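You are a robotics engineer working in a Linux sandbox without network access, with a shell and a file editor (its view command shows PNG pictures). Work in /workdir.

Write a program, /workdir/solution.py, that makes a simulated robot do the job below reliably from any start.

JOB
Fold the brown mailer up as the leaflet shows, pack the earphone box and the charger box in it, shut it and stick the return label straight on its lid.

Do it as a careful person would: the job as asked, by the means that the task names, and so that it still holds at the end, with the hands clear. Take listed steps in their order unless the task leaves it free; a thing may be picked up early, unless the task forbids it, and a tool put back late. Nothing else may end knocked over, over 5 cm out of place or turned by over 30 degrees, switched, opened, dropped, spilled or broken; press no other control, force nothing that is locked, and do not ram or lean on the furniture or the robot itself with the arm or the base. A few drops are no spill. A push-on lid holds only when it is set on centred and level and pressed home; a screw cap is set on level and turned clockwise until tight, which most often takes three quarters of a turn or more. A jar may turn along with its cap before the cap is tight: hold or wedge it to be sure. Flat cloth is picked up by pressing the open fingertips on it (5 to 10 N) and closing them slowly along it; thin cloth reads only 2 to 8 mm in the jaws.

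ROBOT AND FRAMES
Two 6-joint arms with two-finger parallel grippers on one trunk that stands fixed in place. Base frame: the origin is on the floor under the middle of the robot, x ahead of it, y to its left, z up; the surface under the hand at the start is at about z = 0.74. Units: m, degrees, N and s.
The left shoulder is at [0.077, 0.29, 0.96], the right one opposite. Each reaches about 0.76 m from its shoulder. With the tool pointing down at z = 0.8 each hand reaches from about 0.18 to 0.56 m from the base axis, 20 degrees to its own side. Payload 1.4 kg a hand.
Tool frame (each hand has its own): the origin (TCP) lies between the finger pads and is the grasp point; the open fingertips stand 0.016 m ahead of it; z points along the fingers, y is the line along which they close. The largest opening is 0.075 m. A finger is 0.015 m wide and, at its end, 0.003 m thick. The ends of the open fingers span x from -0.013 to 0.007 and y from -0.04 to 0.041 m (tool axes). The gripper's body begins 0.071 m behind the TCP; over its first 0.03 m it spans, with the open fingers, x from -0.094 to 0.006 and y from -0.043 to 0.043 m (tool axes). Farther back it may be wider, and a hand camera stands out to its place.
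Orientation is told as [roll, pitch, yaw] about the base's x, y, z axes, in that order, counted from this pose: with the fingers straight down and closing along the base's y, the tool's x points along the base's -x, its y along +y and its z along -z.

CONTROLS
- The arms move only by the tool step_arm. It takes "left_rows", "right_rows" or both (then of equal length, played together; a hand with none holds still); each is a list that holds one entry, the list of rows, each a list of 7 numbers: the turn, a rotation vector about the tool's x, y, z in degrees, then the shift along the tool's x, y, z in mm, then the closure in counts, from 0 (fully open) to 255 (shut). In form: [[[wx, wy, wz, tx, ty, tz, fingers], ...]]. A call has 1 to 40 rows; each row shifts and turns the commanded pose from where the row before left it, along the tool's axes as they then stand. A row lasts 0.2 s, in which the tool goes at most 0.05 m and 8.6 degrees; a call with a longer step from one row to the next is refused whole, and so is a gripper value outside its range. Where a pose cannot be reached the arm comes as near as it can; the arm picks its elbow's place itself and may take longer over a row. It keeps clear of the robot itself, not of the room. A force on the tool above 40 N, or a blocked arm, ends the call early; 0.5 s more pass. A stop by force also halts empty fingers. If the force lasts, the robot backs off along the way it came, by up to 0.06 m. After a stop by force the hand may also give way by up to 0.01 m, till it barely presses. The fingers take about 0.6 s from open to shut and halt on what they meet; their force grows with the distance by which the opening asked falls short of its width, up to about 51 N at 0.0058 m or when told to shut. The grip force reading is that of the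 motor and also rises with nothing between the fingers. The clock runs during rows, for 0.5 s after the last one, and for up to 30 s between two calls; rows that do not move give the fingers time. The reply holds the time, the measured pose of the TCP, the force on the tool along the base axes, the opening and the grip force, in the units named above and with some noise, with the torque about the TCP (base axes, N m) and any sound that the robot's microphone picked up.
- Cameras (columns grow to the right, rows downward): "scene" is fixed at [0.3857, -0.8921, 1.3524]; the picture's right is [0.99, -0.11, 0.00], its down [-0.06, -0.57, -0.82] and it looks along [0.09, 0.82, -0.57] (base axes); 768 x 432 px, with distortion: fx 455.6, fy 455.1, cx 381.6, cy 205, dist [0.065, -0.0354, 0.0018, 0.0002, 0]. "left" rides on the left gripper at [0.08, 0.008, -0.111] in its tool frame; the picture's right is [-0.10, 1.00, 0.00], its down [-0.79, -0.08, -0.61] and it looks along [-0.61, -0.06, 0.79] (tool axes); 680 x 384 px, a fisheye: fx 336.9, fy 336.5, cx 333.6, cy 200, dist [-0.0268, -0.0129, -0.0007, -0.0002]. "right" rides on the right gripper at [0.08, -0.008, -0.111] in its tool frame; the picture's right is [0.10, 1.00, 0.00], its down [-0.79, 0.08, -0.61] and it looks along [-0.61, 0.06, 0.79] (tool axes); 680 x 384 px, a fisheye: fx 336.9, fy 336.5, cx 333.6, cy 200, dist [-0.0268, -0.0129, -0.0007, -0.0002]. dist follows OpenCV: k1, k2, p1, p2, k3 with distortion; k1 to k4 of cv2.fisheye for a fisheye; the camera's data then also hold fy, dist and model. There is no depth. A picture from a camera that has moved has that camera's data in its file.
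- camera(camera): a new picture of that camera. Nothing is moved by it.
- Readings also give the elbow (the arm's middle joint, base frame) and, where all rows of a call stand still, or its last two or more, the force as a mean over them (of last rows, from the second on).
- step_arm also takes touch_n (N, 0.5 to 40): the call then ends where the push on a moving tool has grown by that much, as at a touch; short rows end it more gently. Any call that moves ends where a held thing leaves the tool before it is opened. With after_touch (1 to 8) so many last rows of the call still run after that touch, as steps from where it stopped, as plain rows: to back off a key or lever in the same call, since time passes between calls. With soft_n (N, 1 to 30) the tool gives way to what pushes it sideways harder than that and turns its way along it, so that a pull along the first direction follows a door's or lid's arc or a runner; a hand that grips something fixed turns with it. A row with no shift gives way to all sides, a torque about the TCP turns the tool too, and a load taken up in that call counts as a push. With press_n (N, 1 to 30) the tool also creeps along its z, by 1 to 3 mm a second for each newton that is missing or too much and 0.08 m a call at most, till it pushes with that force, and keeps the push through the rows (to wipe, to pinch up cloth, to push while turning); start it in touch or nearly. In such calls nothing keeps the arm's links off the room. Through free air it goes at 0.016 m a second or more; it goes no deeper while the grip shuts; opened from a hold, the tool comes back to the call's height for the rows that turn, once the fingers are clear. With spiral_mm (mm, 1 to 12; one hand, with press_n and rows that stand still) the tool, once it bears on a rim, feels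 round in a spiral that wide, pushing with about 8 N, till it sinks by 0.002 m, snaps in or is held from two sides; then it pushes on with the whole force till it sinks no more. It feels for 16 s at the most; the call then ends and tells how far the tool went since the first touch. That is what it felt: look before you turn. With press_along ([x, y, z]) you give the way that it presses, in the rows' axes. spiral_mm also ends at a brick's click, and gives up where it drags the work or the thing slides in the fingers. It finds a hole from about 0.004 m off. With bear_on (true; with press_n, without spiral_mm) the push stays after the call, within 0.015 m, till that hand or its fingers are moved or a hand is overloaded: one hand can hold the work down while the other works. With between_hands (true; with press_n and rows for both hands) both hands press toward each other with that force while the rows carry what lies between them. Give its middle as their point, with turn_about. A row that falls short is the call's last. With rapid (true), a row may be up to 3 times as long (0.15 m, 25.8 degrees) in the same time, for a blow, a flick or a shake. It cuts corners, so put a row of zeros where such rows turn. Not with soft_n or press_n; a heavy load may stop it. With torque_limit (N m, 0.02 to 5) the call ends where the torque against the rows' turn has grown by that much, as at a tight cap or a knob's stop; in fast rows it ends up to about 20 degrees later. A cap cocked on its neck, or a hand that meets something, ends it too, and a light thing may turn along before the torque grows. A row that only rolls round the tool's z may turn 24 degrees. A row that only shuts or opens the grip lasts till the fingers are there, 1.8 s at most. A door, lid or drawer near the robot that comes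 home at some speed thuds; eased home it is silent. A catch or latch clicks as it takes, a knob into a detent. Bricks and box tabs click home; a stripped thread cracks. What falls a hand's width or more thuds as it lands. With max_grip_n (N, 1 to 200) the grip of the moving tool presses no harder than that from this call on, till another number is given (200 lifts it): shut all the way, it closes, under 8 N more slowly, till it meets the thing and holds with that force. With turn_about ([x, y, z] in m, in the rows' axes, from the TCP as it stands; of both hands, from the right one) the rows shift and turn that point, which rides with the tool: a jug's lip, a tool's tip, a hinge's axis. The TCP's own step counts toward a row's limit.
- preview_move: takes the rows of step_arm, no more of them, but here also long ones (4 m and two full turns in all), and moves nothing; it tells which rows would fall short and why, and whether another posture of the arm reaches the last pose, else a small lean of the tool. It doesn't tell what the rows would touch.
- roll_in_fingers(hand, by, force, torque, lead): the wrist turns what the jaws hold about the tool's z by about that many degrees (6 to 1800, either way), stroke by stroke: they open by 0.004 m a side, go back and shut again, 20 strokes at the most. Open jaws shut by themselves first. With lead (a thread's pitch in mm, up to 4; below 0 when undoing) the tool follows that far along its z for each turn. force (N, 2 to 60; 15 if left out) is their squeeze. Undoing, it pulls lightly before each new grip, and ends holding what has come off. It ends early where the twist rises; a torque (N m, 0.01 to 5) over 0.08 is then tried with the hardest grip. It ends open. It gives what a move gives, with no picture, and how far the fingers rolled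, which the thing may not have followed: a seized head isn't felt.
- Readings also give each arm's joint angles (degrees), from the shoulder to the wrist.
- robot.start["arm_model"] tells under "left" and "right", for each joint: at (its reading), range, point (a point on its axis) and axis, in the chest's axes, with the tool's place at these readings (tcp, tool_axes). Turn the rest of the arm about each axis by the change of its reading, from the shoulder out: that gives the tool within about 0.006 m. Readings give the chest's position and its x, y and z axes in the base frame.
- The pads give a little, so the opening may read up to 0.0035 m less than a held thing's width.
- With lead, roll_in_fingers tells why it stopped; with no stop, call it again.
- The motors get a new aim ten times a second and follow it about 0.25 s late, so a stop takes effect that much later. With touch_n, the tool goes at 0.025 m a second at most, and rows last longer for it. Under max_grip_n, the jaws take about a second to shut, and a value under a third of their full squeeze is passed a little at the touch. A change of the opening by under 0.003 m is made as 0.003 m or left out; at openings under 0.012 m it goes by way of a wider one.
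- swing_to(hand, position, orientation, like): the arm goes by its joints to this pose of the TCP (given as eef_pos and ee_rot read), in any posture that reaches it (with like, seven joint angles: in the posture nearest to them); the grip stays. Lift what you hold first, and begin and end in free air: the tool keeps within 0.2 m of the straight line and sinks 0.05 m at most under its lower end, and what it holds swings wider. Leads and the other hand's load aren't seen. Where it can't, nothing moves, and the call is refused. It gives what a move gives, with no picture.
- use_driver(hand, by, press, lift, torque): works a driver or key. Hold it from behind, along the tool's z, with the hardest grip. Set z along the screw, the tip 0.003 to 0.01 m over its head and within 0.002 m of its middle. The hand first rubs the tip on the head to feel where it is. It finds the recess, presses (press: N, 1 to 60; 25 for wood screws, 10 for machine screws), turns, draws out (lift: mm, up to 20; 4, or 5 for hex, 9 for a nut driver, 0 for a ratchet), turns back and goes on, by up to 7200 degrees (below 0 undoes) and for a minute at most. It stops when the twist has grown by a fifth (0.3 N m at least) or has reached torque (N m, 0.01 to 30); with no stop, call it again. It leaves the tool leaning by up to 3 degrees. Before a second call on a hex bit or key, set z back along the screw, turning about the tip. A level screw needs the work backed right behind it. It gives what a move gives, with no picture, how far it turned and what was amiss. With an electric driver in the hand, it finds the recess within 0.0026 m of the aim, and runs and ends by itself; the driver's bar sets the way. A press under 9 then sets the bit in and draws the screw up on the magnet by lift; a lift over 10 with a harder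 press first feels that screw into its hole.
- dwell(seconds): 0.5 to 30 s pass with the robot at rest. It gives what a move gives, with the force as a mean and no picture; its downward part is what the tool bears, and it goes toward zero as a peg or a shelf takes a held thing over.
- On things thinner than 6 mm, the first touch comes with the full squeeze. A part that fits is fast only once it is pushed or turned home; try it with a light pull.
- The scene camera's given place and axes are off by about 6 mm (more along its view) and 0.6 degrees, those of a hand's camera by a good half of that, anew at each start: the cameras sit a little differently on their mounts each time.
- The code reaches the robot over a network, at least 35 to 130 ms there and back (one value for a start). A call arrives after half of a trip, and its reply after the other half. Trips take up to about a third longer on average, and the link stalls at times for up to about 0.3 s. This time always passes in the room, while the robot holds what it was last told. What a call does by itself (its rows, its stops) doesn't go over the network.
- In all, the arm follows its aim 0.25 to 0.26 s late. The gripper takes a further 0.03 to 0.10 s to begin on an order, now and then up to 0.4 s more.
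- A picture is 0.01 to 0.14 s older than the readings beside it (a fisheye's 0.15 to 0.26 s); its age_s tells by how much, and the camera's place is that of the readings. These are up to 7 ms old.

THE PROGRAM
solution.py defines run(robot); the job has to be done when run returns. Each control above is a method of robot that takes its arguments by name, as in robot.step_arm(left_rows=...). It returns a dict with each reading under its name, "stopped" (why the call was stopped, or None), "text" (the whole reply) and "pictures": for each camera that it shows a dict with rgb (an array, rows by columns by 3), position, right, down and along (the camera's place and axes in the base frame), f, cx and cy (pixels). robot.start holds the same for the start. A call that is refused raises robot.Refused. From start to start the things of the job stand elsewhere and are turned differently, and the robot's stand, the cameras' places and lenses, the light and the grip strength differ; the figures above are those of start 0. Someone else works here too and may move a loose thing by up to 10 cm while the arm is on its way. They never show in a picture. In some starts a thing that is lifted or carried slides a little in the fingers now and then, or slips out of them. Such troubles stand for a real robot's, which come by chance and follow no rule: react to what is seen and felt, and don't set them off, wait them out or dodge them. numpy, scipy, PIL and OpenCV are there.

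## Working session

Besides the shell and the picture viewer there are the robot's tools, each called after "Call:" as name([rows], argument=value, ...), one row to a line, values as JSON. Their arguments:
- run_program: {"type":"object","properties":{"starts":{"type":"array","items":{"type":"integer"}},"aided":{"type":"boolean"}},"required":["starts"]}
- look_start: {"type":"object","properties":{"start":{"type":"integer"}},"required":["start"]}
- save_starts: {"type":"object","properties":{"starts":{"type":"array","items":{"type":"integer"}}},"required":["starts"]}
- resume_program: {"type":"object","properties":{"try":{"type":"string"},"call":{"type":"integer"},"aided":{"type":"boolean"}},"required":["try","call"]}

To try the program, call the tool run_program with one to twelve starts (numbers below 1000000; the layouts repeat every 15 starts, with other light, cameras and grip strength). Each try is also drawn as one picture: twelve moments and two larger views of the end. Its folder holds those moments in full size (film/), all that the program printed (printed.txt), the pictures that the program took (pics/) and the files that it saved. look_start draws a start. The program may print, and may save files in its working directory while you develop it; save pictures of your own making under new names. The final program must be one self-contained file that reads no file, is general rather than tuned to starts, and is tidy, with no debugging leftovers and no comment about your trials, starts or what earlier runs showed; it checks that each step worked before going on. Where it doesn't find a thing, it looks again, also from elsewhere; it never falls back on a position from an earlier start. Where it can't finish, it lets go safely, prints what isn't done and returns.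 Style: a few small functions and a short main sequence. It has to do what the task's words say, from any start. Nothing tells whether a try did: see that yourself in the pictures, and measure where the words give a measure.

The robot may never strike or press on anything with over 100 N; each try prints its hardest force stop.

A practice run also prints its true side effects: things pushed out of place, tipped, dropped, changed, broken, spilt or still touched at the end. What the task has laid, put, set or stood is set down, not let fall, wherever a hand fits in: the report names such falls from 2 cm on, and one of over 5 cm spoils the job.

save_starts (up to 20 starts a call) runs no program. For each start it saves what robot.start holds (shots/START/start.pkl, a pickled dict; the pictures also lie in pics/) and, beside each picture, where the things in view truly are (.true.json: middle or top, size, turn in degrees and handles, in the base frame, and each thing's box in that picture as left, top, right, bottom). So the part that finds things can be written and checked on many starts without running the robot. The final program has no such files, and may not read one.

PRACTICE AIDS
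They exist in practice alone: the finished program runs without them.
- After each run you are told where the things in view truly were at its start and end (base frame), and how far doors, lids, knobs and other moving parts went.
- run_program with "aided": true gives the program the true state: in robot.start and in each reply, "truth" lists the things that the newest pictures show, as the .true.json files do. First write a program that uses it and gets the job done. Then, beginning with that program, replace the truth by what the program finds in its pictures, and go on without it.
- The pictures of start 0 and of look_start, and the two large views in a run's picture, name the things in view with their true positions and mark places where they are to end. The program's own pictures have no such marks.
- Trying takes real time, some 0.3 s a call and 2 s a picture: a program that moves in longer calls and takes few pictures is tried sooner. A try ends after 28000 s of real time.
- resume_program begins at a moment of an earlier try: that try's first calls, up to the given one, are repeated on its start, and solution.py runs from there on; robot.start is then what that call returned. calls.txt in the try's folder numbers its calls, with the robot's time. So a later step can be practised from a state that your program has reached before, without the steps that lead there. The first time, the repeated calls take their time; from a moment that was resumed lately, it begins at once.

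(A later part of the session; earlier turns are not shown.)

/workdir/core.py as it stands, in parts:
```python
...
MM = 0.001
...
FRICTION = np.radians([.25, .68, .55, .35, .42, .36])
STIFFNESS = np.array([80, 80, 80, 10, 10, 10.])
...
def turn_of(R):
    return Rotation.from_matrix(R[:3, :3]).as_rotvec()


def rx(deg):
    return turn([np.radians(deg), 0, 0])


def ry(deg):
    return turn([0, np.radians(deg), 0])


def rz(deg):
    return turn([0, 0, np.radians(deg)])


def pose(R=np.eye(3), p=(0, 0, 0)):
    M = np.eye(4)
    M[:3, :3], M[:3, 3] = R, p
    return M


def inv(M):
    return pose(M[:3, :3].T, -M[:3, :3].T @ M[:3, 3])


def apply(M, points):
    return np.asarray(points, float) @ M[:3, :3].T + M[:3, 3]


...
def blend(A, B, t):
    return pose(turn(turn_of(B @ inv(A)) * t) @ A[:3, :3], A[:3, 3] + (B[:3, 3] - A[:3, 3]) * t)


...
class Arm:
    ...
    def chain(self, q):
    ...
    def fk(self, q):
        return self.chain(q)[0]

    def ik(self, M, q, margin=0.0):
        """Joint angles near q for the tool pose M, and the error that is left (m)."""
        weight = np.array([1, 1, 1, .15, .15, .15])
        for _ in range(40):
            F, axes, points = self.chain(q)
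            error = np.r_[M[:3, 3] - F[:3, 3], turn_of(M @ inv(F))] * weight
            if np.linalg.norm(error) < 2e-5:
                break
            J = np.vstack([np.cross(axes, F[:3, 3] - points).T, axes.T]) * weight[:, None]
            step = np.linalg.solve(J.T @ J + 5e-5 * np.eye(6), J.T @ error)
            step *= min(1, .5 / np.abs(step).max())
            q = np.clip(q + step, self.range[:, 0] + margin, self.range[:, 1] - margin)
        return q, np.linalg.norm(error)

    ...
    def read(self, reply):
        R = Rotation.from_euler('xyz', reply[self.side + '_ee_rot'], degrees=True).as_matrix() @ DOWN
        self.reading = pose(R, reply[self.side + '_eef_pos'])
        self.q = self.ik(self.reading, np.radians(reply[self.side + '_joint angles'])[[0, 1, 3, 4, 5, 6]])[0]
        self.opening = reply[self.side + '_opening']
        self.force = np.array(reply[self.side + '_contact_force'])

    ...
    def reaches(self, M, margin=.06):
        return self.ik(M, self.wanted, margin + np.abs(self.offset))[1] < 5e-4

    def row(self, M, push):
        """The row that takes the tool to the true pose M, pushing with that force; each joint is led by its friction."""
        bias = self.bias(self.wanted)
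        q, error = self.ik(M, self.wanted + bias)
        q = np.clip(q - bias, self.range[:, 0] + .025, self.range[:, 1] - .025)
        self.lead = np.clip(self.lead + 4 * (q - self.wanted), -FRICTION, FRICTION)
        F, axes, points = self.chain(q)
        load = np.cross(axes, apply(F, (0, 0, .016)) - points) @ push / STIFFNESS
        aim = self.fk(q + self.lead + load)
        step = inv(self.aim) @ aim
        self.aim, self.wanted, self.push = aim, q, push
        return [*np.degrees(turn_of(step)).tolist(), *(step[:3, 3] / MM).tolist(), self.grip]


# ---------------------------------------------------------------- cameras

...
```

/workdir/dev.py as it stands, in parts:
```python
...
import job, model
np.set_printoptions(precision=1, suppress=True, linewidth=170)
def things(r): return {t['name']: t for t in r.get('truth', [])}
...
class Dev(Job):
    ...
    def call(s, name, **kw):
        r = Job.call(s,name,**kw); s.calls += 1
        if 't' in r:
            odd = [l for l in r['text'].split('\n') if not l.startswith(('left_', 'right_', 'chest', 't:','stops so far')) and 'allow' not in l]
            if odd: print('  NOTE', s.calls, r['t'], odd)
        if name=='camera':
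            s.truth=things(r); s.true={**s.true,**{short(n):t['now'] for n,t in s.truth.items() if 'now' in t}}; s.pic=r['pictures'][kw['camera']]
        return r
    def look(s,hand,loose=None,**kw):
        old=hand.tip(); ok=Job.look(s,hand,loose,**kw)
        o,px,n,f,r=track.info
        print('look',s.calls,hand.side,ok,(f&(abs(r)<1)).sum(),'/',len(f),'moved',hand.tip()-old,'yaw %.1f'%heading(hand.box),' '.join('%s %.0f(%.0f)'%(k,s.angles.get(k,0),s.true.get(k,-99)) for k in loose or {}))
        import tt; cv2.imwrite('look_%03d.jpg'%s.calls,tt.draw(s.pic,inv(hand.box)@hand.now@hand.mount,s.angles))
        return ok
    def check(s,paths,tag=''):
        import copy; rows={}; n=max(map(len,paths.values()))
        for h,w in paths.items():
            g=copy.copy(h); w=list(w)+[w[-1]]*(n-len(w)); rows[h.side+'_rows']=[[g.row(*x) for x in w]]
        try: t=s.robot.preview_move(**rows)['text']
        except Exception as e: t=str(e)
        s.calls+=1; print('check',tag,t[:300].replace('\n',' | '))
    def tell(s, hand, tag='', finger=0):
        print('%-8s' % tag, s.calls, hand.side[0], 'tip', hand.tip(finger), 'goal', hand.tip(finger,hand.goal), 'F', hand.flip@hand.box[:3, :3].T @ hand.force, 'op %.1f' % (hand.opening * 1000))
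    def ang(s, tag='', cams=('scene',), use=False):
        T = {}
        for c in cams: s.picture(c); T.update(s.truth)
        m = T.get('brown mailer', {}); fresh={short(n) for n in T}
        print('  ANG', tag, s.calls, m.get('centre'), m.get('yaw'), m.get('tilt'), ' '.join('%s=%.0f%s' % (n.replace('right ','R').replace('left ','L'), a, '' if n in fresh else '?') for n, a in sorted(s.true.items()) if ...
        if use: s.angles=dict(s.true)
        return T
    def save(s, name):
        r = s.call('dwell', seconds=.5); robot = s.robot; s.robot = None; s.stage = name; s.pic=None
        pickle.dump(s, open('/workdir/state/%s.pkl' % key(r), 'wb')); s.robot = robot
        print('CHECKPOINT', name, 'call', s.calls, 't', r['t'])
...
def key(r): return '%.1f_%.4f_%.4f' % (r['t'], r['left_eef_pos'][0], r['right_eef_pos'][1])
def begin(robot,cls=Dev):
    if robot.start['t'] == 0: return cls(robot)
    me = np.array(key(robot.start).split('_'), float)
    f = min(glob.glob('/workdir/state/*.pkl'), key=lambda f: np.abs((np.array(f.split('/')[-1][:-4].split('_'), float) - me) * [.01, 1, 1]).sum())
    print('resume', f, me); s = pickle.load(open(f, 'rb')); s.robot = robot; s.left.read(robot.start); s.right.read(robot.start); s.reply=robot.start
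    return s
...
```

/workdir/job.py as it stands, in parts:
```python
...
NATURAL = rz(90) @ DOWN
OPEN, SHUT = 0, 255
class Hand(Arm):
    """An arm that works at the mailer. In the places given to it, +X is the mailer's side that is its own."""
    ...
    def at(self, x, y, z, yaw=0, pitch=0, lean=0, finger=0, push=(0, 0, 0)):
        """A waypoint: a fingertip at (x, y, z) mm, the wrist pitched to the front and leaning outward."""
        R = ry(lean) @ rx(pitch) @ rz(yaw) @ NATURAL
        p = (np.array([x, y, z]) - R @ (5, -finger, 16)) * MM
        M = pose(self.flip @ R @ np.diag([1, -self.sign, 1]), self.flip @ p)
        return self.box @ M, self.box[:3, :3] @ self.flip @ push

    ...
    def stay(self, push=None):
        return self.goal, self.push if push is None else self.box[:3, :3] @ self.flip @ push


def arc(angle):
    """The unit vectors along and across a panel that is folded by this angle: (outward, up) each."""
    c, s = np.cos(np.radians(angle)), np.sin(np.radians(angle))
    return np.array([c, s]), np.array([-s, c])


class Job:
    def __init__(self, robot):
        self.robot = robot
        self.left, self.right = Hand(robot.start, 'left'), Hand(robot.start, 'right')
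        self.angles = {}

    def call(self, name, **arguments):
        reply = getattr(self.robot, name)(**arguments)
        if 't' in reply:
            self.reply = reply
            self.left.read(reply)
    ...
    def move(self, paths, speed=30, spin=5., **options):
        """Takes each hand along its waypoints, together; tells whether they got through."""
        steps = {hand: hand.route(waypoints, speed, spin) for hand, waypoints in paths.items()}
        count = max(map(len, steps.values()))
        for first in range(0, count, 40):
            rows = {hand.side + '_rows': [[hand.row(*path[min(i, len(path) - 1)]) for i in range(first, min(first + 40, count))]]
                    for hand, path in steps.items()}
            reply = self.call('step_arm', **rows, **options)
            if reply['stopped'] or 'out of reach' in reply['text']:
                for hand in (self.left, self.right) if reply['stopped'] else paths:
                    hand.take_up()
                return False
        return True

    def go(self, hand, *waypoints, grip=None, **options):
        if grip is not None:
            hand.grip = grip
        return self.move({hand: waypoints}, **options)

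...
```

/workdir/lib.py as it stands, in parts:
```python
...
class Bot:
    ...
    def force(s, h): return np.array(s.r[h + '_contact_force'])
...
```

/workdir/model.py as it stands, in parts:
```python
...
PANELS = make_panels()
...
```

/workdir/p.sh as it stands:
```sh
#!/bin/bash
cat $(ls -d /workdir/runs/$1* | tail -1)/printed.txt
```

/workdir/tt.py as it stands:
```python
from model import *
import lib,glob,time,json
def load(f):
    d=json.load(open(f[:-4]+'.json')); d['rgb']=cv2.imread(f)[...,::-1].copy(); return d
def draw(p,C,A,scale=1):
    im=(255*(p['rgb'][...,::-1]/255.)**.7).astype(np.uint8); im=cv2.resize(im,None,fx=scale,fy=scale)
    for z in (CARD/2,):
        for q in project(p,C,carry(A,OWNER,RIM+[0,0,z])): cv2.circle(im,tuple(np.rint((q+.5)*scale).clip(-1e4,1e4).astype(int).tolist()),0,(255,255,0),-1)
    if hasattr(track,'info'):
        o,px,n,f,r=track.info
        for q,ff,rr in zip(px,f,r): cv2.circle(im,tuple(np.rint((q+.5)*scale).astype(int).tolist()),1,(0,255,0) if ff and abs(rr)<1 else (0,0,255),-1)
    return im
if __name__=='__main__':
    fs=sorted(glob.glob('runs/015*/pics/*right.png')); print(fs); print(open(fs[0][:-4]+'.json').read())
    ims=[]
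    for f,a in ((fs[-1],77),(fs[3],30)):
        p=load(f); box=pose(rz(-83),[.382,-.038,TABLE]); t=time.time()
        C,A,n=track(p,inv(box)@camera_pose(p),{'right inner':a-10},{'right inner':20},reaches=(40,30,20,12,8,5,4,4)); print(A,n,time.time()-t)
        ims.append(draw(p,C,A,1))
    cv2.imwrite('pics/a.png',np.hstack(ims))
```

Call:
resume_program(try="runs/016_start8", call=16, aided=true)

```text
start 8: the program ran to its end; ended at 50 s after 77 calls; force stops 0; side effects: none; picture: runs/017_start8/film.png
truly, at the start (base frame, m): brown mailer middle [0.346, -0.119, 0.741], turned -91.0 degrees; earphone box middle [0.285, 0.273, 0.749], turned 2.0 degrees; brown mailer inside top [0.35, -0.119, 0.743], turned -91.0 degrees; charger box middle [0.406, 0.283, 0.75], turned -30.0 degrees; return label middle [0.547, 0.166, 0.815], turned -59.0 degrees; brown mailer left inner wall middle [0.348, 0.081, 0.741], turned to 0.0 degrees (shut 90.0, open 0.0); brown mailer front wall middle [0.256, -0.118, 0.741], turned to 0.0 degrees (shut 90.0, open 0.0); brown mailer left wall top middle [0.348, 0.045, 0.741], turned to 0.0 degrees (shut 90.0, open 0.0); brown mailer left front ear middle [0.259, -0.003, 0.741], turned to -0.0 degrees (shut 90.0, open 0.0); brown mailer left outer wall middle [0.347, 0.008, 0.741], turned to -0.0 degrees (shut 90.0, open 0.0); brown mailer right front ear middle [0.257, -0.233, 0.741], turned to -0.0 degrees (shut 90.0, open 0.0); label feeder middle [0.582, 0.187, 0.777], turned -59.0 degrees; brown mailer right outer wall middle [0.345, -0.246, 0.741], turned to -0.0 degrees (shut 90.0, open 0.0); brown mailer back wall middle [0.436, -0.12, 0.741], turned to -0.0 degrees (shut 90.0, open 0.0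); brown mailer left back ear middle [0.436, -0.005, 0.741], turned to 0.0 degrees (shut 90.0, open 0.0); brown mailer right wall top middle [0.345, -0.283, 0.741], turned to 0.0 degrees (shut 90.0, open 0.0)
truly, at the end (base frame, m): brown mailer middle [0.346, -0.119, 0.741], turned -91.0 degrees; earphone box middle [0.285, 0.273, 0.749], turned 2.0 degrees; brown mailer inside top [0.35, -0.119, 0.743], turned -91.0 degrees; charger box middle [0.406, 0.283, 0.75], turned -30.0 degrees; return label middle [0.547, 0.166, 0.815], turned -59.0 degrees; brown mailer right inner wall middle [0.344, -0.319, 0.741], turned to 0.0 degrees (shut 90.0, open 0.0); brown mailer right wall top middle [0.345, -0.283, 0.741], turned to 0.0 degrees (shut 90.0, open 0.0); brown mailer right outer wall middle [0.345, -0.246, 0.741], turned to -0.0 degrees (shut 90.0, open 0.0); brown mailer right front ear middle [0.257, -0.233, 0.741], turned to -0.0 degrees (shut 90.0, open 0.0); brown mailer right back ear middle [0.434, -0.235, 0.741], turned to 0.0 degrees (shut 90.0, open 0.0); brown mailer front wall middle [0.256, -0.118, 0.741], turned to 0.0 degrees (shut 90.0, open 0.0); brown mailer left inner wall middle [0.348, 0.081, 0.741], turned to 0.0 degrees (shut 90.0, open 0.0); brown mailer back wall middle [0.436, -0.12, 0.741], turned to -0.0 degrees (shut 90.0, open 0.0); brown mailer right lid wing middle [0.524, -0.227, 0.741], turned to 0.0 degrees (shut 90.0, open 0.0); brown mailer left wall top middle [0.348, 0.045, 0.741], turned to 0.0 degrees (shut 90.0, open 0.0); label feeder middle [0.582, 0.187, 0.777], turned -59.0 degrees
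truly, parts that move: brown mailer left inner wall turns from 90 (shut) to 0 (open) degrees: 0 at the start, 0 to 0 on the way, 0 at the end; brown mailer front wall turns from 90 (shut) to 0 (open) degrees: 0 at the start, 0 to 0 on the way, 0 at the end; brown mailer left wall top turns from 90 (shut) to 0 (open) degrees: 0 at the start, 0 to 0 on the way, 0 at the end; brown mailer left front ear turns from 90 (shut) to 0 (open) degrees: -0 at the start, -0 to -0 on the way, -0 at the end; brown mailer left outer wall turns from 90 (shut) to 0 (open) degrees: -0 at the start, -0 to -0 on the way, -0 at the end; brown mailer right front ear turns from 90 (shut) to 0 (open) degrees: -0 at the start, -0 to -0 on the way, -0 at the end; brown mailer right outer wall turns from 90 (shut) to 0 (open) degrees: -0 at the start, -0 to -0 on the way, -0 at the end; brown mailer back wall turns from 90 (shut) to 0 (open) degrees: -0 at the start, -0 to -0 on the way, -0 at the end
resume /workdir/state/31.4_0.2986_-0.3053.pkl [31.4  0.3 -0.3]
body 30 0 (0, 0, 0):241 (0, 25, 0):301 (0, -25, 0):- (0, 0, 40):256 (90, 0, 0):221 (90, 20, 0):246 (90, 0, 35):221 (150, 0, 0):276 (150, 20, 0):286
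body 130 0 (0, 0, 0):191 (0, 25, 0):306 (0, -25, 0):- (0, 0, 40):261 (90, 0, 0):226 (90, 20, 0):246 (90, 0, 35):226 (150, 0, 0):281 (150, 20, 0):286
body 30 60 (0, 0, 0):- (0, 25, 0):186 (0, -25, 0):- (0, 0, 40):- (90, 0, 0):211 (90, 20, 0):241 (90, 0, 35):221 (150, 0, 0):241 (150, 20, 0):296
body 30 160 (0, 0, 0):- (0, 25, 0):- (0, -25, 0):- (0, 0, 40):- (90, 0, 0):- (90, 20, 0):- (90, 0, 35):- (150, 0, 0):- (150, 20, 0):-
hands X (0, 0, 0) (0, 0, 0):130 (0, 0, 20):66 (0, 0, 40):- (90, 0, 0):186 (90, 0, 30):82
hands X (0, 30, 0) (0, 0, 0):98 (0, 0, 20):42 (0, 0, 40):- (90, 0, 0):178 (90, 0, 30):74
hands X (90, 0, 0) (0, 0, 0):178 (0, 0, 20):114 (0, 0, 40):66 (90, 0, 0):226 (90, 0, 30):130
hands X (90, 0, 30) (0, 0, 0):82 (0, 0, 20):18 (0, 0, 40):- (90, 0, 0):138 (90, 0, 30):42
hands X (0, 0, 35) (0, 0, 0):42 (0, 0, 20):- (0, 0, 40):- (90, 0, 0):66 (90, 0, 30):-
hands Y (90, 0, 0) (90, 0, 0):180 (90, 0, 30):160 (90, 20, 30):100 (150, 10, 0):180e robot's body
hands Y (90, 0, 30) (90, 0, 0):135 (90, 0, 30):40 (90, 20, 30):- (150, 10, 0):180e robot's body
hands Y (90, -20, 20) (90, 0, 0):120 (90, 0, 30):20 (90, 20, 30):- (150, 10, 0):180e robot's body
hands Y (0, 0, 30) (90, 0, 0):85 (90, 0, 30):- (90, 20, 30):- (150, 10, 0):180e robot's body
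```

```bash
cd /workdir; ./p.sh
```

```text
resume /workdir/state/31.4_0.2986_-0.3053.pkl [31.4  0.3 -0.3]
body 30 0 (0, 0, 0):241 (0, 25, 0):301 (0, -25, 0):- (0, 0, 40):256 (90, 0, 0):221 (90, 20, 0):246 (90, 0, 35):221 (150, 0, 0):276 (150, 20, 0):286
body 130 0 (0, 0, 0):191 (0, 25, 0):306 (0, -25, 0):- (0, 0, 40):261 (90, 0, 0):226 (90, 20, 0):246 (90, 0, 35):226 (150, 0, 0):281 (150, 20, 0):286
body 30 60 (0, 0, 0):- (0, 25, 0):186 (0, -25, 0):- (0, 0, 40):- (90, 0, 0):211 (90, 20, 0):241 (90, 0, 35):221 (150, 0, 0):241 (150, 20, 0):296
body 30 160 (0, 0, 0):- (0, 25, 0):- (0, -25, 0):- (0, 0, 40):- (90, 0, 0):- (90, 20, 0):- (90, 0, 35):- (150, 0, 0):- (150, 20, 0):-
hands X (0, 0, 0) (0, 0, 0):130 (0, 0, 20):66 (0, 0, 40):- (90, 0, 0):186 (90, 0, 30):82
hands X (0, 30, 0) (0, 0, 0):98 (0, 0, 20):42 (0, 0, 40):- (90, 0, 0):178 (90, 0, 30):74
hands X (90, 0, 0) (0, 0, 0):178 (0, 0, 20):114 (0, 0, 40):66 (90, 0, 0):226 (90, 0, 30):130
hands X (90, 0, 30) (0, 0, 0):82 (0, 0, 20):18 (0, 0, 40):- (90, 0, 0):138 (90, 0, 30):42
hands X (0, 0, 35) (0, 0, 0):42 (0, 0, 20):- (0, 0, 40):- (90, 0, 0):66 (90, 0, 30):-
hands Y (90, 0, 0) (90, 0, 0):180 (90, 0, 30):160 (90, 20, 30):100 (150, 10, 0):180e robot's body
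hands Y (90, 0, 30) (90, 0, 0):135 (90, 0, 30):40 (90, 20, 30):- (150, 10, 0):180e robot's body
hands Y (90, -20, 20) (90, 0, 0):120 (90, 0, 30):20 (90, 20, 30):- (150, 10, 0):180e robot's body
hands Y (0, 0, 30) (90, 0, 0):85 (90, 0, 30):- (90, 20, 30):- (150, 10, 0):180e robot's body
```

```bash
cd /workdir
cat > ops.py <<'E'
from job import *


def hold(job, hand, x, y, force=18, **turned):
    """Presses the card to the table with both open fingertips."""
    job.go(hand, hand.at(x, y, 70, **turned), grip=OPEN)
    job.look(hand)
    job.go(hand, hand.at(x, y, 15, **turned), hand.at(x, y, 3, push=(0, 0, -4), **turned),
           hand.at(x, y, 3, push=(0, 0, -force), **turned), speed=20)


def let_go(job, hand, rise=70):
    goal, _ = hand.stay()
    job.go(hand, (goal, np.zeros(3)), (pose(p=(0, 0, rise * MM)) @ goal, np.zeros(3)))


def pry(job, hand, crease, way, radius, force, lift, aside=(0, 0), top=54, **turned):
    """Raises a flat panel by a fingertip that is pressed against its cut edge, until its crease takes a set."""
    way = np.array(way, float)

    def at(angle, r, along=0, across=0, down=0):
        u, n = arc(angle)
        f = -along * u + across * n
        return hand.at(*(crease + way * r * u[0]), r * u[1], **turned,
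                       push=(*(way * f[0] + np.array(aside) * along), f[1] - down))

    job.go(hand, hand.at(*(crease + way * (radius + 9)), 12, **turned))
    job.go(hand, at(0, radius + 9, down=3), at(0, radius + 9, down=3), at(0, radius, down=3),
           at(0, radius, force, down=2), at(0, radius, force, down=2), speed=6)
    job.tell(hand, 'pry')
    job.go(hand, *[at(a, radius, force, lift * min(1, a / 30)) for a in range(6, top + 1, 6)])
    job.tell(hand, 'pried'); job.ang('', (hand.side,))
    job.go(hand, at(top, radius), at(top - 10, radius + 25))


def fold_back_wall(job):
    L, R = job.left, job.right
    job.move({L: [L.at(20, -20, 70)], R: [R.at(125, 215, 70, pitch=8)]})
    hold(job, L, 20, -20)
    job.go(R, R.stay(), grip=SHUT)
    job.look(R)
    pry(job, R, (120, 56.5), (0, 1), 156, 6, 2.3, aside=(-.5, 0), yaw=-19, pitch=8, lean=5)
    job.ang('set', ('right', 'scene'), use=True)
    let_go(job, L)
    hold(job, L, 200, 0, 25, yaw=90, lean=25)
    path = []
    for a in range(20, 172, 10):
        u, n = arc(a)
        y, z = (156 * u[0], 156 * u[1] - 20) if a < 90 else 136 * u
        f = min(2.4, (a - 20) / 15) * n
        path.append(R.at(120, 56.5 + y + (10 if a == 20 else 0), z, pitch=8 - a / 10, lean=12, push=(0, *f)))
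    job.go(R, *path, speed=20)
    job.tell(R, 'over'); job.tell(L, 'held'); job.ang('', ('left', 'right', 'scene'))
    job.go(R, *[(M, 0 * f) for M, f in path[-2:5:-1]], R.at(170, 100, 140, lean=12), speed=25)
    job.ang('free', ('left', 'right', 'scene'), use=True)
    let_go(job, L)
E
cat > solution.py <<'E'
import sys; sys.path.insert(0,'/workdir')
from dev import *
from ops import *
def run(robot):
    s=begin(robot); L,R=s.left,s.right
    fold_back_wall(s); s.save('back')
E
```

```text
(no output)
```

Call:
resume_program(try="runs/016_start8", call=16, aided=true)

```text
start 8: the program ran to its end; ended at 74 s after 30 calls; force stops 0; side effects: none; picture: runs/018_start8/film.png
truly, at the start (base frame, m): brown mailer middle [0.346, -0.119, 0.741], turned -91.0 degrees; earphone box middle [0.285, 0.273, 0.749], turned 2.0 degrees; brown mailer inside top [0.35, -0.119, 0.743], turned -91.0 degrees; charger box middle [0.406, 0.283, 0.75], turned -30.0 degrees; return label middle [0.547, 0.166, 0.815], turned -59.0 degrees; brown mailer left inner wall middle [0.348, 0.081, 0.741], turned to 0.0 degrees (shut 90.0, open 0.0); brown mailer front wall middle [0.256, -0.118, 0.741], turned to 0.0 degrees (shut 90.0, open 0.0); brown mailer left wall top middle [0.348, 0.045, 0.741], turned to 0.0 degrees (shut 90.0, open 0.0); brown mailer left front ear middle [0.259, -0.003, 0.741], turned to -0.0 degrees (shut 90.0, open 0.0); brown mailer left outer wall middle [0.347, 0.008, 0.741], turned to -0.0 degrees (shut 90.0, open 0.0); brown mailer right front ear middle [0.257, -0.233, 0.741], turned to -0.0 degrees (shut 90.0, open 0.0); label feeder middle [0.582, 0.187, 0.777], turned -59.0 degrees; brown mailer right outer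 wall middle [0.345, -0.246, 0.741], turned to -0.0 degrees (shut 90.0, open 0.0); brown mailer back wall middle [0.436, -0.12, 0.741], turned to -0.0 degrees (shut 90.0, open 0.0); brown mailer left back ear middle [0.436, -0.005, 0.741], turned to 0.0 degrees (shut 90.0, open 0.0); brown mailer right wall top middle [0.345, -0.283, 0.741], turned to 0.0 degrees (shut 90.0, open 0.0)
truly, at the end (base frame, m): brown mailer middle [0.346, -0.119, 0.742], turned -91.0 degrees; earphone box middle [0.285, 0.273, 0.749], turned 2.0 degrees; brown mailer inside top [0.35, -0.119, 0.743], turned -91.0 degrees; charger box middle [0.406, 0.283, 0.75], turned -30.0 degrees; return label middle [0.547, 0.166, 0.815], turned -59.0 degrees; brown mailer left inner wall middle [0.348, 0.081, 0.741], turned to 0.3 degrees (shut 90.0, open 0.0); brown mailer left wall top middle [0.348, 0.045, 0.742], turned to -0.3 degrees (shut 90.0, open 0.0); brown mailer left outer wall middle [0.347, 0.008, 0.742], turned to -0.0 degrees (shut 90.0, open 0.0); brown mailer left back ear middle [0.436, -0.005, 0.742], turned to 0.0 degrees (shut 90.0, open 0.0); brown mailer left front ear middle [0.259, -0.003, 0.742], turned to 0.0 degrees (shut 90.0, open 0.0); brown mailer right back ear middle [0.434, -0.235, 0.742], turned to 0.0 degrees (shut 90.0, open 0.0); brown mailer right lid wing middle [0.524, -0.227, 0.742], turned to 1.0 degrees (shut 90.0, open 0.0); brown mailer right wall top middle [0.344, -0.283, 0.742], turned to -0.0 degrees (shut 90.0, open 0.0); brown mailer right inner wall middle [0.344, -0.319, 0.742], turned to -0.0 degrees (shut 90.0, open 0.0); brown mailer right outer wall middle [0.345, -0.246, 0.742], turned to 0.0 degrees (shut 90.0, open 0.0); brown mailer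 left lid wing middle [0.526, -0.014, 0.742], turned to 0.0 degrees (shut 90.0, open 0.0)
truly, parts that move: brown mailer left inner wall turns from 90 (shut) to 0 (open) degrees: 0 at the start, 0 to 0.4 on the way, 0.3 at the end; brown mailer front wall turns from 90 (shut) to 0 (open) degrees: 0 at the start, 0 to 0.1 on the way, 0.1 at the end; brown mailer left wall top turns from 90 (shut) to 0 (open) degrees: 0 at the start, -0.3 to 0 on the way, -0.3 at the end; brown mailer left front ear turns from 90 (shut) to 0 (open) degrees: -0 at the start, -0 to -0 on the way, 0 at the end; brown mailer left outer wall turns from 90 (shut) to 0 (open) degrees: -0 at the start, -0.1 to -0 on the way, -0 at the end; brown mailer right front ear turns from 90 (shut) to 0 (open) degrees: -0 at the start, -0 to -0 on the way, 0 at the end; brown mailer right outer wall turns from 90 (shut) to 0 (open) degrees: -0 at the start, -0 to -0 on the way, 0 at the end; brown mailer back wall turns from 90 (shut) to 0 (open) degrees: -0 at the start, -0 to 0.1 on the way, 0.1 at the end
resume /workdir/state/31.4_0.2986_-0.3053.pkl [31.4  0.3 -0.3]
look 20 left True 178 / 324 moved [ 2.1  1.6 -0.3] yaw -91.2 
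look 24 right True 127 / 139 moved [  9.2402 -10.3625  -7.5224] yaw -90.8 
pry      26 r tip [116.2356 209.6892   1.3971] goal [119.9999 212.5013   0.0006] F [3.1297 5.3418 1.4   ] op 0.0
pried    27 r tip [104.9521 103.3334 114.8742] goal [119.9974 148.2229 126.3438] F [-0.4661  4.9943  0.4   ] op 0.0
  ANG  28 [0.346, -0.119, 0.741] -91.0 0 Rwing=1
  ANG set 31 [0.346, -0.119, 0.741] -91.0 0 Rwing=1
look 35 left True 289 / 364 moved [-0.9606  1.3814  2.1286] yaw -90.9 
over     37 r tip [120.8112 -79.5649  20.2871] goal [119.96   -77.1182  23.6592] F [ 0.6052 -0.392   0.4   ] op 0.0
held     37 l tip [208.6605  -9.6203  -1.4494] goal [199.9965   0.0056   3.0031] F [ 1.1234 -5.0178 29.3   ] op 74.5
  ANG  40 [0.346, -0.119, 0.742] -91.0 0 Rwing=1?
  ANG free 44 [0.346, -0.119, 0.742] -91.0 0 
CHECKPOINT back call 46 t 74.1
```

```bash
cd /workdir; python3 - <<'E'
s=open('ops.py').read()
s=s.replace("R: [R.at(125, 215, 70, pitch=8)]})","R: [R.at(125, 215, 70, **hook)]})")
s=s.replace("""    L, R = job.left, job.right
    job.move({L: [L.at(20, -20""","""    L, R = job.left, job.right
    hook = dict(yaw=71, pitch=-7, lean=5, finger=37.5)
    job.move({L: [L.at(20, -20""")
s=s.replace("    job.go(R, R.stay(), grip=SHUT)\n","")
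s=s.replace("aside=(-.5, 0), yaw=-19, pitch=8, lean=5)","aside=(-.5, 0), **hook)")
s=s.replace("job.tell(hand, 'pry')","job.tell(hand, 'pry', turned['finger'])").replace("job.tell(hand, 'pried')","job.tell(hand, 'pried', turned['finger'])")
s=s.replace("""    let_go(job, L)
    hold(job, L, 200""","""    if job.true.get('back', 9) < 5: return
    job.go(R, R.at(170, 230, 110, **hook), R.at(170, 230, 90, pitch=8, lean=12), grip=SHUT)
    let_go(job, L)
    hold(job, L, 200""")
open('ops.py','w').write(s)
s=open('dev.py').read()
s=s.replace("np.set_printoptions(precision=1, suppress=True, linewidth=170)","def fmt(): np.set_printoptions(precision=1, suppress=True, linewidth=170)")
s=s.replace("def begin(robot,cls=Dev):\n","def begin(robot,cls=Dev):\n    import tt; fmt()\n")
open('dev.py','w').write(s)
E
sed -i 's/^import lib,glob/import glob/' tt.py
```

```text
(no output)
```

Call:
resume_program(try="runs/016_start8", call=16, aided=true)

```text
start 8: the program crashed; ended at 45 s after 12 calls; force stops 0; side effects: return box is still touched; return box right dust is still touched; picture: runs/019_start8/film.png
truly, at the start (base frame, m): brown mailer middle [0.346, -0.119, 0.741], turned -91.0 degrees; earphone box middle [0.285, 0.273, 0.749], turned 2.0 degrees; brown mailer inside top [0.35, -0.119, 0.743], turned -91.0 degrees; charger box middle [0.406, 0.283, 0.75], turned -30.0 degrees; return label middle [0.547, 0.166, 0.815], turned -59.0 degrees; brown mailer left inner wall middle [0.348, 0.081, 0.741], turned to 0.0 degrees (shut 90.0, open 0.0); brown mailer front wall middle [0.256, -0.118, 0.741], turned to 0.0 degrees (shut 90.0, open 0.0); brown mailer left wall top middle [0.348, 0.045, 0.741], turned to 0.0 degrees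 (shut 90.0, open 0.0); brown mailer left front ear middle [0.259, -0.003, 0.741], turned to -0.0 degrees (shut 90.0, open 0.0); brown mailer left outer wall middle [0.347, 0.008, 0.741], turned to -0.0 degrees (shut 90.0, open 0.0); brown mailer right front ear middle [0.257, -0.233, 0.741], turned to -0.0 degrees (shut 90.0, open 0.0); label feeder middle [0.582, 0.187, 0.777], turned -59.0 degrees; brown mailer right outer wall middle [0.345, -0.246, 0.741], turned to -0.0 degrees (shut 90.0, open 0.0); brown mailer back wall middle [0.436, -0.12, 0.741], turned to -0.0 degrees (shut 90.0, open 0.0); brown mailer left back ear middle [0.436, -0.005, 0.741], turned to 0.0 degrees (shut 90.0, open 0.0); brown mailer right wall top middle [0.345, -0.283, 0.741], turned to 0.0 degrees (shut 90.0, open 0.0)
truly, at the end (base frame, m): brown mailer middle [0.346, -0.119, 0.741], turned -91.0 degrees; earphone box middle [0.285, 0.273, 0.749], turned 2.0 degrees; brown mailer inside top [0.35, -0.119, 0.743], turned -91.0 degrees; charger box middle [0.406, 0.283, 0.75], turned -30.0 degrees; return label middle [0.547, 0.166, 0.815], turned -59.0 degrees; brown mailer right lid wing middle [0.524, -0.227, 0.745], turned to 0.8 degrees (shut 90.0, open 0.0); brown mailer front wall middle [0.256, -0.118, 0.741], turned to 0.0 degrees (shut 90.0, open 0.0); brown mailer right back ear middle [0.434, -0.235, 0.742], turned to 0.0 degrees (shut 90.0, open 0.0); brown mailer lid middle [0.525, -0.12, 0.745], turned to 0.6 degrees (shut 90.0, open 0.0); brown mailer left outer wall middle [0.347, 0.008, 0.741], turned to 0.0 degrees (shut 90.0, open 0.0); brown mailer back wall middle [0.436, -0.12, 0.742], turned to 1.3 degrees (shut 90.0, open 0.0); brown mailer left front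 ear middle [0.259, -0.003, 0.742], turned to 0.0 degrees (shut 90.0, open 0.0); brown mailer tuck flap middle [0.609, -0.121, 0.747], turned to 0.0 degrees (shut 90.0, open 0.0); brown mailer left back ear middle [0.436, -0.005, 0.742], turned to 0.0 degrees (shut 90.0, open 0.0); brown mailer left wall top middle [0.348, 0.045, 0.742], turned to -0.0 degrees (shut 90.0, open 0.0); brown mailer right outer wall middle [0.345, -0.246, 0.741], turned to 0.0 degrees (shut 90.0, open 0.0)
truly, parts that move: brown mailer left inner wall turns from 90 (shut) to 0 (open) degrees: 0 at the start, 0 to 0 on the way, 0 at the end; brown mailer front wall turns from 90 (shut) to 0 (open) degrees: 0 at the start, 0 to 0 on the way, 0 at the end; brown mailer left wall top turns from 90 (shut) to 0 (open) degrees: 0 at the start, 0 to 0 on the way, -0 at the end; brown mailer left front ear turns from 90 (shut) to 0 (open) degrees: -0 at the start, -0 to -0 on the way, 0 at the end; brown mailer left outer wall turns from 90 (shut) to 0 (open) degrees: -0 at the start, -0 to -0 on the way, 0 at the end; brown mailer right front ear turns from 90 (shut) to 0 (open) degrees: -0 at the start, -0 to -0 on the way, 0 at the end; brown mailer right outer wall turns from 90 (shut) to 0 (open) degrees: -0 at the start, -0 to -0 on the way, 0 at the end; brown mailer back wall turns from 90 (shut) to 0 (open) degrees: -0 at the start, -0 to 1.3 on the way, 1.3 at the end
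resume /workdir/state/31.4_0.2986_-0.3053.pkl [31.4  0.3 -0.3]
look 20 left True 176 / 323 moved [ 2.1  1.5 -0.7] yaw -91.2 
look 23 right True 156 / 334 moved [ 9.4 -9.9 -8.9] yaw -90.7 
pry      25 r tip [109.8 225.9  11.7] goal [120.  212.5   0. ] F [2.5 1.1 1.6] op 75.1
  NOTE 26 44.4 ['right hand out of reach, approached as far as the arm can: row 1 (row 1: joint 4 at its end (1 is at the shoulder); short by 0.019 m and 0.0 degrees)']
pried    26 r tip [112.8 212.6   3.5] goal [112.8 212.6   3.5] F [3.6 0.2 0.6] op 75.1
  ANG  27 [0.346, -0.119, 0.741] -91.0 0 
Traceback (most recent call last):
  File "solution.py", line 6, in run
    fold_back_wall(s); s.save('back')
    ~~~~~~~~~~~~~~^^^
  File "/workdir/ops.py", line 42, in fold_back_wall
    pry(job, R, (120, 56.5), (0, 1), 156, 6, 2.3, aside=(-.5, 0), **hook)
    ~~~^^^^^^^^^^^^^^^^^^^^^^^^^^^^^^^^^^^^^^^^^^^^^^^^^^^^^^^^^^^^^^^^^^
  File "/workdir/ops.py", line 33, in pry
    job.go(hand, at(top, radius), at(top - 10, radius + 25))
    ~~~~~~^^^^^^^^^^^^^^^^^^^^^^^^^^^^^^^^^^^^^^^^^^^^^^^^^^
  File "/workdir/job.py", line 76, in go
    return self.move({hand: waypoints}, **options)
           ~~~~~~~~~^^^^^^^^^^^^^^^^^^^^^^^^^^^^^^
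  File "/workdir/job.py", line 66, in move
    reply = self.call('step_arm', **rows, **options)
  File "/workdir/dev.py", line 14, in call
    r = Job.call(s,name,**kw); s.calls += 1
  File "/workdir/job.py", line 52, in call
    reply = getattr(self.robot, name)(**arguments)
Refused: row 7 steps farther than a row can; nothing moved
```

```bash
cd /workdir; python3 - <<'E'
s=open('core.py').read()
a=s.index('    def row(self, M, push)'); b=s.index('# ---------------------------------------------------------------- cameras')
s=s[:a]+'''    def advance(self, M, push):
        """The step of the command that takes the tool to the true pose M, pushing with that force.

        Each joint is led by its friction."""
        bias = self.bias(self.wanted)
        q, self.shortfall = self.ik(M, self.wanted + bias, bias)
        q = q - bias
        self.lead = np.clip(self.lead + 4 * (q - self.wanted), -FRICTION, FRICTION)
        F, axes, points = self.chain(q)
        load = np.cross(axes, apply(F, (0, 0, .016)) - points) @ push / STIFFNESS
        aim = self.fk(np.clip(q + self.lead + load, self.range[:, 0] + .01, self.range[:, 1] - .01))
        step = inv(self.aim) @ aim
        self.aim, self.wanted, self.push = aim, q, push
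        return step

    def rows(self, step, parts):
        poses = [blend(np.eye(4), step, i / parts) for i in range(parts + 1)]
        steps = [inv(A) @ B for A, B in zip(poses, poses[1:])]
        return [[*np.degrees(turn_of(S)).tolist(), *(S[:3, 3] / MM).tolist(), self.grip] for S in steps]


'''+s[b:]
s=s.replace("def ik(self, M, q, margin=0.0):","def ik(self, M, q, bias=0.0, margin=.025):")
s=s.replace("q = np.clip(q + step, self.range[:, 0] + margin, self.range[:, 1] - margin)","q = np.clip(q + step, self.range[:, 0] + bias + margin, self.range[:, 1] + bias - margin)")
s=s.replace("[[0, 1, 3, 4, 5, 6]])[0]","[[0, 1, 3, 4, 5, 6]], margin=-.1)[0]")
s=s.replace("return self.ik(M, self.wanted, margin + np.abs(self.offset))[1] < 5e-4","return self.ik(M, self.wanted, self.offset, margin)[1] < 5e-4")
open('core.py','w').write(s)
s=open('job.py').read()
a=s.index("        count = max(map(len, steps.values()))"); b=s.index("            if reply['stopped'] or")
s=s[:a]+'''        rows = {hand: [] for hand in paths}
        for i in range(max(map(len, steps.values()))):
            moves = {hand: hand.advance(*path[min(i, len(path) - 1)]) for hand, path in steps.items()}
            parts = 1 + int(max(max(np.linalg.norm(S[:3, 3]) / .048, np.linalg.norm(turn_of(S)) / .145) for S in moves.values()))
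            for hand, S in moves.items():
                rows[hand] += hand.rows(S, parts)
                self.worst = max(self.worst, hand.shortfall)
        for first in range(0, max(map(len, rows.values())), 40):
            reply = self.call('step_arm', **{hand.side + '_rows': [r[first:first + 40]] for hand, r in rows.items()}, **options)
'''+s[b:]
s=s.replace("R = ry(lean) @ rx(pitch) @ rz(yaw) @ NATURAL","R = rz(yaw) @ ry(lean) @ rx(pitch) @ NATURAL")
s=s.replace("the wrist pitched to the front and leaning outward","the wrist pitched toward the camera and leaning outward")
s=s.replace("class Job:\n","class Job:\n    worst = 0\n")
open('job.py','w').write(s)
s=open('dev.py').read()
s=s.replace("    def look(s,hand","""    def move(s,paths,**kw):
        s.worst=0; ok=Job.move(s,paths,**kw)
        if s.worst>.001: print('  IK SHORT',s.calls,round(s.worst*1000,1),[(h.side,np.degrees(h.wanted)) for h in paths])
        return ok
    def look(s,hand""",1)
s=s.replace("[[g.row(*x) for x in w]]","[[g.rows(g.advance(*x),1)[0] for x in w]]")
open('dev.py','w').write(s)
s=open('ops.py').read()
s=s.replace("hook = dict(yaw=71, pitch=-7, lean=5, finger=37.5)","hook = dict(yaw=66, pitch=28, lean=5, finger=37.5)")
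s=s.replace("yaw=90, lean=25)","yaw=90, pitch=25)")
open('ops.py','w').write(s)
E
cat > ikt.py <<'E'
import pickle,glob,sys
from dev import *
fmt()
def st(name):
    for f in sorted(glob.glob('state/*.pkl'),key=os.path.getmtime)[::-1]:
        s=pickle.load(open(f,'rb'))
        if s.stage==name: return s
def q(h,w,tag=''):
    a=h.wanted; 
    for t in (.25,.5,.75,1): a,e=h.ik(blend(h.fk(a),w[0],t),a)
    print(tag,np.degrees(a),'err %.1f'%(e*1000))
if __name__=='__main__':
    s=st('cal'); R=s.right
    for yaw,p,l in ((71,0,5),(66,28,5),(60,30,5),(71,35,4),(50,30,5)): q(R,R.at(120,222,0,yaw=yaw,pitch=p,lean=l,finger=37.5),(yaw,p,l))
E
python3 ikt.py
```

```text
(71, 0, 5) [ 12.4  72.1  41.3  70.8  87.3 -57.7] err 0.0
(66, 28, 5) [  3.4  53.8  77.5  38.7  63.3 -58. ] err 0.0
(60, 30, 5) [  3.2  51.7  82.4  31.7  62.9 -51. ] err 0.0
(71, 35, 4) [  0.6  52.6  81.6  35.5  56.2 -65. ] err 0.0
(50, 30, 5) [  4.3  49.8  86.4  24.4  66.1 -39.2] err 0.0
```

Call:
resume_program(try="runs/016_start8", call=16, aided=true)

```text
start 8: the program ran to its end; ended at 46 s after 15 calls; force stops 1, the hardest at 40 N; side effects: none; picture: runs/020_start8/film.png
truly, at the start (base frame, m): brown mailer middle [0.346, -0.119, 0.741], turned -91.0 degrees; earphone box middle [0.285, 0.273, 0.749], turned 2.0 degrees; brown mailer inside top [0.35, -0.119, 0.743], turned -91.0 degrees; charger box middle [0.406, 0.283, 0.75], turned -30.0 degrees; return label middle [0.547, 0.166, 0.815], turned -59.0 degrees; brown mailer left inner wall middle [0.348, 0.081, 0.741], turned to 0.0 degrees (shut 90.0, open 0.0); brown mailer front wall middle [0.256, -0.118, 0.741], turned to 0.0 degrees (shut 90.0, open 0.0); brown mailer left wall top middle [0.348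, 0.045, 0.741], turned to 0.0 degrees (shut 90.0, open 0.0); brown mailer left front ear middle [0.259, -0.003, 0.741], turned to -0.0 degrees (shut 90.0, open 0.0); brown mailer left outer wall middle [0.347, 0.008, 0.741], turned to -0.0 degrees (shut 90.0, open 0.0); brown mailer right front ear middle [0.257, -0.233, 0.741], turned to -0.0 degrees (shut 90.0, open 0.0); label feeder middle [0.582, 0.187, 0.777], turned -59.0 degrees; brown mailer right outer wall middle [0.345, -0.246, 0.741], turned to -0.0 degrees (shut 90.0, open 0.0); brown mailer back wall middle [0.436, -0.12, 0.741], turned to -0.0 degrees (shut 90.0, open 0.0); brown mailer left back ear middle [0.436, -0.005, 0.741], turned to 0.0 degrees (shut 90.0, open 0.0); brown mailer right wall top middle [0.345, -0.283, 0.741], turned to 0.0 degrees (shut 90.0, open 0.0)
truly, at the end (base frame, m): brown mailer middle [0.309, -0.098, 0.742], turned -94.0 degrees; earphone box middle [0.285, 0.273, 0.749], turned 2.0 degrees; brown mailer inside top [0.313, -0.098, 0.743], turned -94.0 degrees; charger box middle [0.406, 0.283, 0.75], turned -30.0 degrees; return label middle [0.547, 0.166, 0.815], turned -59.0 degrees; brown mailer right lid wing middle [0.48, -0.216, 0.742], turned to 0.5 degrees (shut 90.0, open 0.0); brown mailer back wall middle [0.399, -0.104, 0.742], turned to 0.0 degrees (shut 90.0, open 0.0); brown mailer right back ear middle [0.39, -0.218, 0.742], turned to 0.1 degrees (shut 90.0, open 0.0); brown mailer front wall middle [0.22, -0.091, 0.742], turned to 0.0 degrees (shut 90.0, open 0.0); brown mailer lid middle [0.487, -0.11, 0.742], turned to -0.0 degrees (shut 90.0, open 0.0); brown mailer left outer wall middle [0.318, 0.029, 0.742], turned to -0.0 degrees (shut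 90.0, open 0.0); brown mailer left back ear middle [0.405, 0.011, 0.742], turned to 0.1 degrees (shut 90.0, open 0.0); brown mailer right outer wall middle [0.3, -0.224, 0.742], turned to 0.0 degrees (shut 90.0, open 0.0); brown mailer tuck flap middle [0.572, -0.115, 0.742], turned to 0.0 degrees (shut 90.0, open 0.0); brown mailer left front ear middle [0.228, 0.023, 0.742], turned to 0.0 degrees (shut 90.0, open 0.0); brown mailer left wall top middle [0.32, 0.066, 0.742], turned to 0.0 degrees (shut 90.0, open 0.0)
truly, parts that move: brown mailer left inner wall turns from 90 (shut) to 0 (open) degrees: 0 at the start, 0 to 0 on the way, 0 at the end; brown mailer front wall turns from 90 (shut) to 0 (open) degrees: 0 at the start, 0 to 0 on the way, 0 at the end; brown mailer left wall top turns from 90 (shut) to 0 (open) degrees: 0 at the start, 0 to 0 on the way, 0 at the end; brown mailer left front ear turns from 90 (shut) to 0 (open) degrees: -0 at the start, -0 to -0 on the way, 0 at the end; brown mailer left outer wall turns from 90 (shut) to 0 (open) degrees: -0 at the start, -0 to -0 on the way, -0 at the end; brown mailer right front ear turns from 90 (shut) to 0 (open) degrees: -0 at the start, -0 to -0 on the way, 0 at the end; brown mailer right outer wall turns from 90 (shut) to 0 (open) degrees: -0 at the start, -0 to -0 on the way, 0 at the end; brown mailer back wall turns from 90 (shut) to 0 (open) degrees: -0 at the start, -0 to -0 on the way, 0 at the end
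resume /workdir/state/31.4_0.2986_-0.3053.pkl [31.4  0.3 -0.3]
look 20 left True 175 / 324 moved [ 2.2  1.6 -0.2] yaw -91.2 
  NOTE 21 38.5 ['stopped in row 6 (left hand): the force on the tool passed its limit at 40 N (the readings are from after the stop); the commanded pose is now the measured one']
look 23 right True 166 / 284 moved [ 9.  -1.8 -4.3] yaw -91.0 
pry      25 r tip [118.5 209.5   2.2] goal [120.  212.5   0. ] F [1.8 2.6 4.1] op 75.1
  NOTE 26 44.2 ['right hand out of reach, approached as far as the arm can: row 4 (row 4: the arm would meet the other arm; short by 0.017 m and 0.0 degrees)']
pried    26 r tip [105.2 149.7  28.2] goal [105.2 149.7  28.2] F [-0.4  3.3 -0.7] op 75.1
  ANG  27 [0.309, -0.098, 0.742] -94.0 0 
  NOTE 28 45.0 ['right hand out of reach, approached as far as the arm can: row 1 (row 1: the arm would meet the other arm; short by 0.026 m and 4.0 degrees)']
  ANG set 30 [0.309, -0.098, 0.742] -94.0 0 
CHECKPOINT back call 31 t 46.2
```

```bash
cd /workdir; python3 - <<'E'
s=open('ops.py').read()
s=s.replace("""    job.go(hand, hand.at(x, y, 15, **turned), hand.at(x, y, 3, push=(0, 0, -4), **turned),
           hand.at(x, y, 3, push=(0, 0, -force), **turned), speed=20)""","""    job.go(hand, *[hand.at(x, y, z, push=(0, 0, -f), **turned)
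                   for z, f in ((25, 0), (14, 0), (9, 0), (5, 0), (3, 1), (3, 2), (3, 4), (3, force))], speed=20)""")
s=s.replace("L.at(20, -20, 70)","L.at(30, -15, 70, yaw=60, pitch=30)").replace("hold(job, L, 20, -20)","hold(job, L, 30, -15, yaw=60, pitch=30)")
open('ops.py','w').write(s)
E
```

```text
(no output)
```

Call:
resume_program(try="runs/016_start8", call=16, aided=true)

```text
start 8: the program ran to its end; ended at 49 s after 15 calls; force stops 0; side effects: return box is still touched; picture: runs/021_start8/film.png
truly, at the start (base frame, m): brown mailer middle [0.346, -0.119, 0.741], turned -91.0 degrees; earphone box middle [0.285, 0.273, 0.749], turned 2.0 degrees; brown mailer inside top [0.35, -0.119, 0.743], turned -91.0 degrees; charger box middle [0.406, 0.283, 0.75], turned -30.0 degrees; return label middle [0.547, 0.166, 0.815], turned -59.0 degrees; brown mailer left inner wall middle [0.348, 0.081, 0.741], turned to 0.0 degrees (shut 90.0, open 0.0); brown mailer front wall middle [0.256, -0.118, 0.741], turned to 0.0 degrees (shut 90.0, open 0.0); brown mailer left wall top middle [0.348, 0.045, 0.741], turned to 0.0 degrees (shut 90.0, open 0.0); brown mailer left front ear middle [0.259, -0.003, 0.741], turned to -0.0 degrees (shut 90.0, open 0.0); brown mailer left outer wall middle [0.347, 0.008, 0.741], turned to -0.0 degrees (shut 90.0, open 0.0); brown mailer right front ear middle [0.257, -0.233, 0.741], turned to -0.0 degrees (shut 90.0, open 0.0); label feeder middle [0.582, 0.187, 0.777], turned -59.0 degrees; brown mailer right outer wall middle [0.345, -0.246, 0.741], turned to -0.0 degrees (shut 90.0, open 0.0); brown mailer back wall middle [0.436, -0.12, 0.741], turned to -0.0 degrees (shut 90.0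, open 0.0); brown mailer left back ear middle [0.436, -0.005, 0.741], turned to 0.0 degrees (shut 90.0, open 0.0); brown mailer right wall top middle [0.345, -0.283, 0.741], turned to 0.0 degrees (shut 90.0, open 0.0)
truly, at the end (base frame, m): brown mailer middle [0.346, -0.119, 0.741], turned -91.0 degrees; earphone box middle [0.285, 0.273, 0.749], turned 2.0 degrees; brown mailer inside top [0.35, -0.119, 0.743], turned -91.0 degrees; charger box middle [0.406, 0.283, 0.75], turned -30.0 degrees; return label middle [0.547, 0.166, 0.815], turned -59.0 degrees; brown mailer front wall middle [0.257, -0.118, 0.742], turned to 0.0 degrees (shut 90.0, open 0.0); brown mailer left outer wall middle [0.347, 0.008, 0.741], turned to 0.0 degrees (shut 90.0, open 0.0); brown mailer left front ear middle [0.259, -0.003, 0.742], turned to 0.0 degrees (shut 90.0, open 0.0); brown mailer back wall middle [0.436, -0.12, 0.742], turned to 0.7 degrees (shut 90.0, open 0.0); brown mailer left wall top middle [0.348, 0.045, 0.742], turned to -0.0 degrees (shut 90.0, open 0.0); brown mailer left back ear middle [0.436, -0.005, 0.742], turned to 0.0 degrees (shut 90.0, open 0.0); brown mailer right lid wing middle [0.523, -0.227, 0.749], turned to 6.7 degrees (shut 90.0, open 0.0); brown mailer right back ear middle [0.434, -0.235, 0.742], turned to -0.0 degrees (shut 90.0, open 0.0); brown mailer right outer wall middle [0.345, -0.246, 0.741], turned to 0.0 degrees (shut 90.0, open 0.0); brown mailer right front ear middle [0.257, -0.233, 0.742], turned to 0.0 degrees (shut 90.0, open 0.0); brown mailer left inner wall middle [0.348, 0.081, 0.742], turned to -0.0 degrees (shut 90.0, open 0.0)
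truly, parts that move: brown mailer left inner wall turns from 90 (shut) to 0 (open) degrees: 0 at the start, 0 to 0 on the way, -0 at the end; brown mailer front wall turns from 90 (shut) to 0 (open) degrees: 0 at the start, 0 to 0 on the way, 0 at the end; brown mailer left wall top turns from 90 (shut) to 0 (open) degrees: 0 at the start, 0 to 0 on the way, -0 at the end; brown mailer left front ear turns from 90 (shut) to 0 (open) degrees: -0 at the start, -0 to -0 on the way, 0 at the end; brown mailer left outer wall turns from 90 (shut) to 0 (open) degrees: -0 at the start, -0 to -0 on the way, 0 at the end; brown mailer right front ear turns from 90 (shut) to 0 (open) degrees: -0 at the start, -0 to -0 on the way, 0 at the end; brown mailer right outer wall turns from 90 (shut) to 0 (open) degrees: -0 at the start, -0 to -0 on the way, 0 at the end; brown mailer back wall turns from 90 (shut) to 0 (open) degrees: -0 at the start, -0 to 0.7 on the way, 0.7 at the end
resume /workdir/state/31.4_0.2986_-0.3053.pkl [31.4  0.3 -0.3]
look 20 left True 243 / 284 moved [2.  2.7 0.2] yaw -90.9 
look 23 right True 210 / 285 moved [ 8.5 -2.2 -3.7] yaw -91.2 
pry      25 r tip [118.9 209.4   2.9] goal [120.  212.5   0. ] F [2.9 4.8 4.2] op 75.1
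pried    26 r tip [111.1 100.3 106.7] goal [120.  148.2 126.3] F [0.  2.5 0.2] op 75.1
  ANG  27 [0.346, -0.119, 0.741] -91.0 0 Rwing=7
  ANG set 30 [0.346, -0.119, 0.741] -91.0 0 Rwing=7
CHECKPOINT back call 31 t 49.4
```

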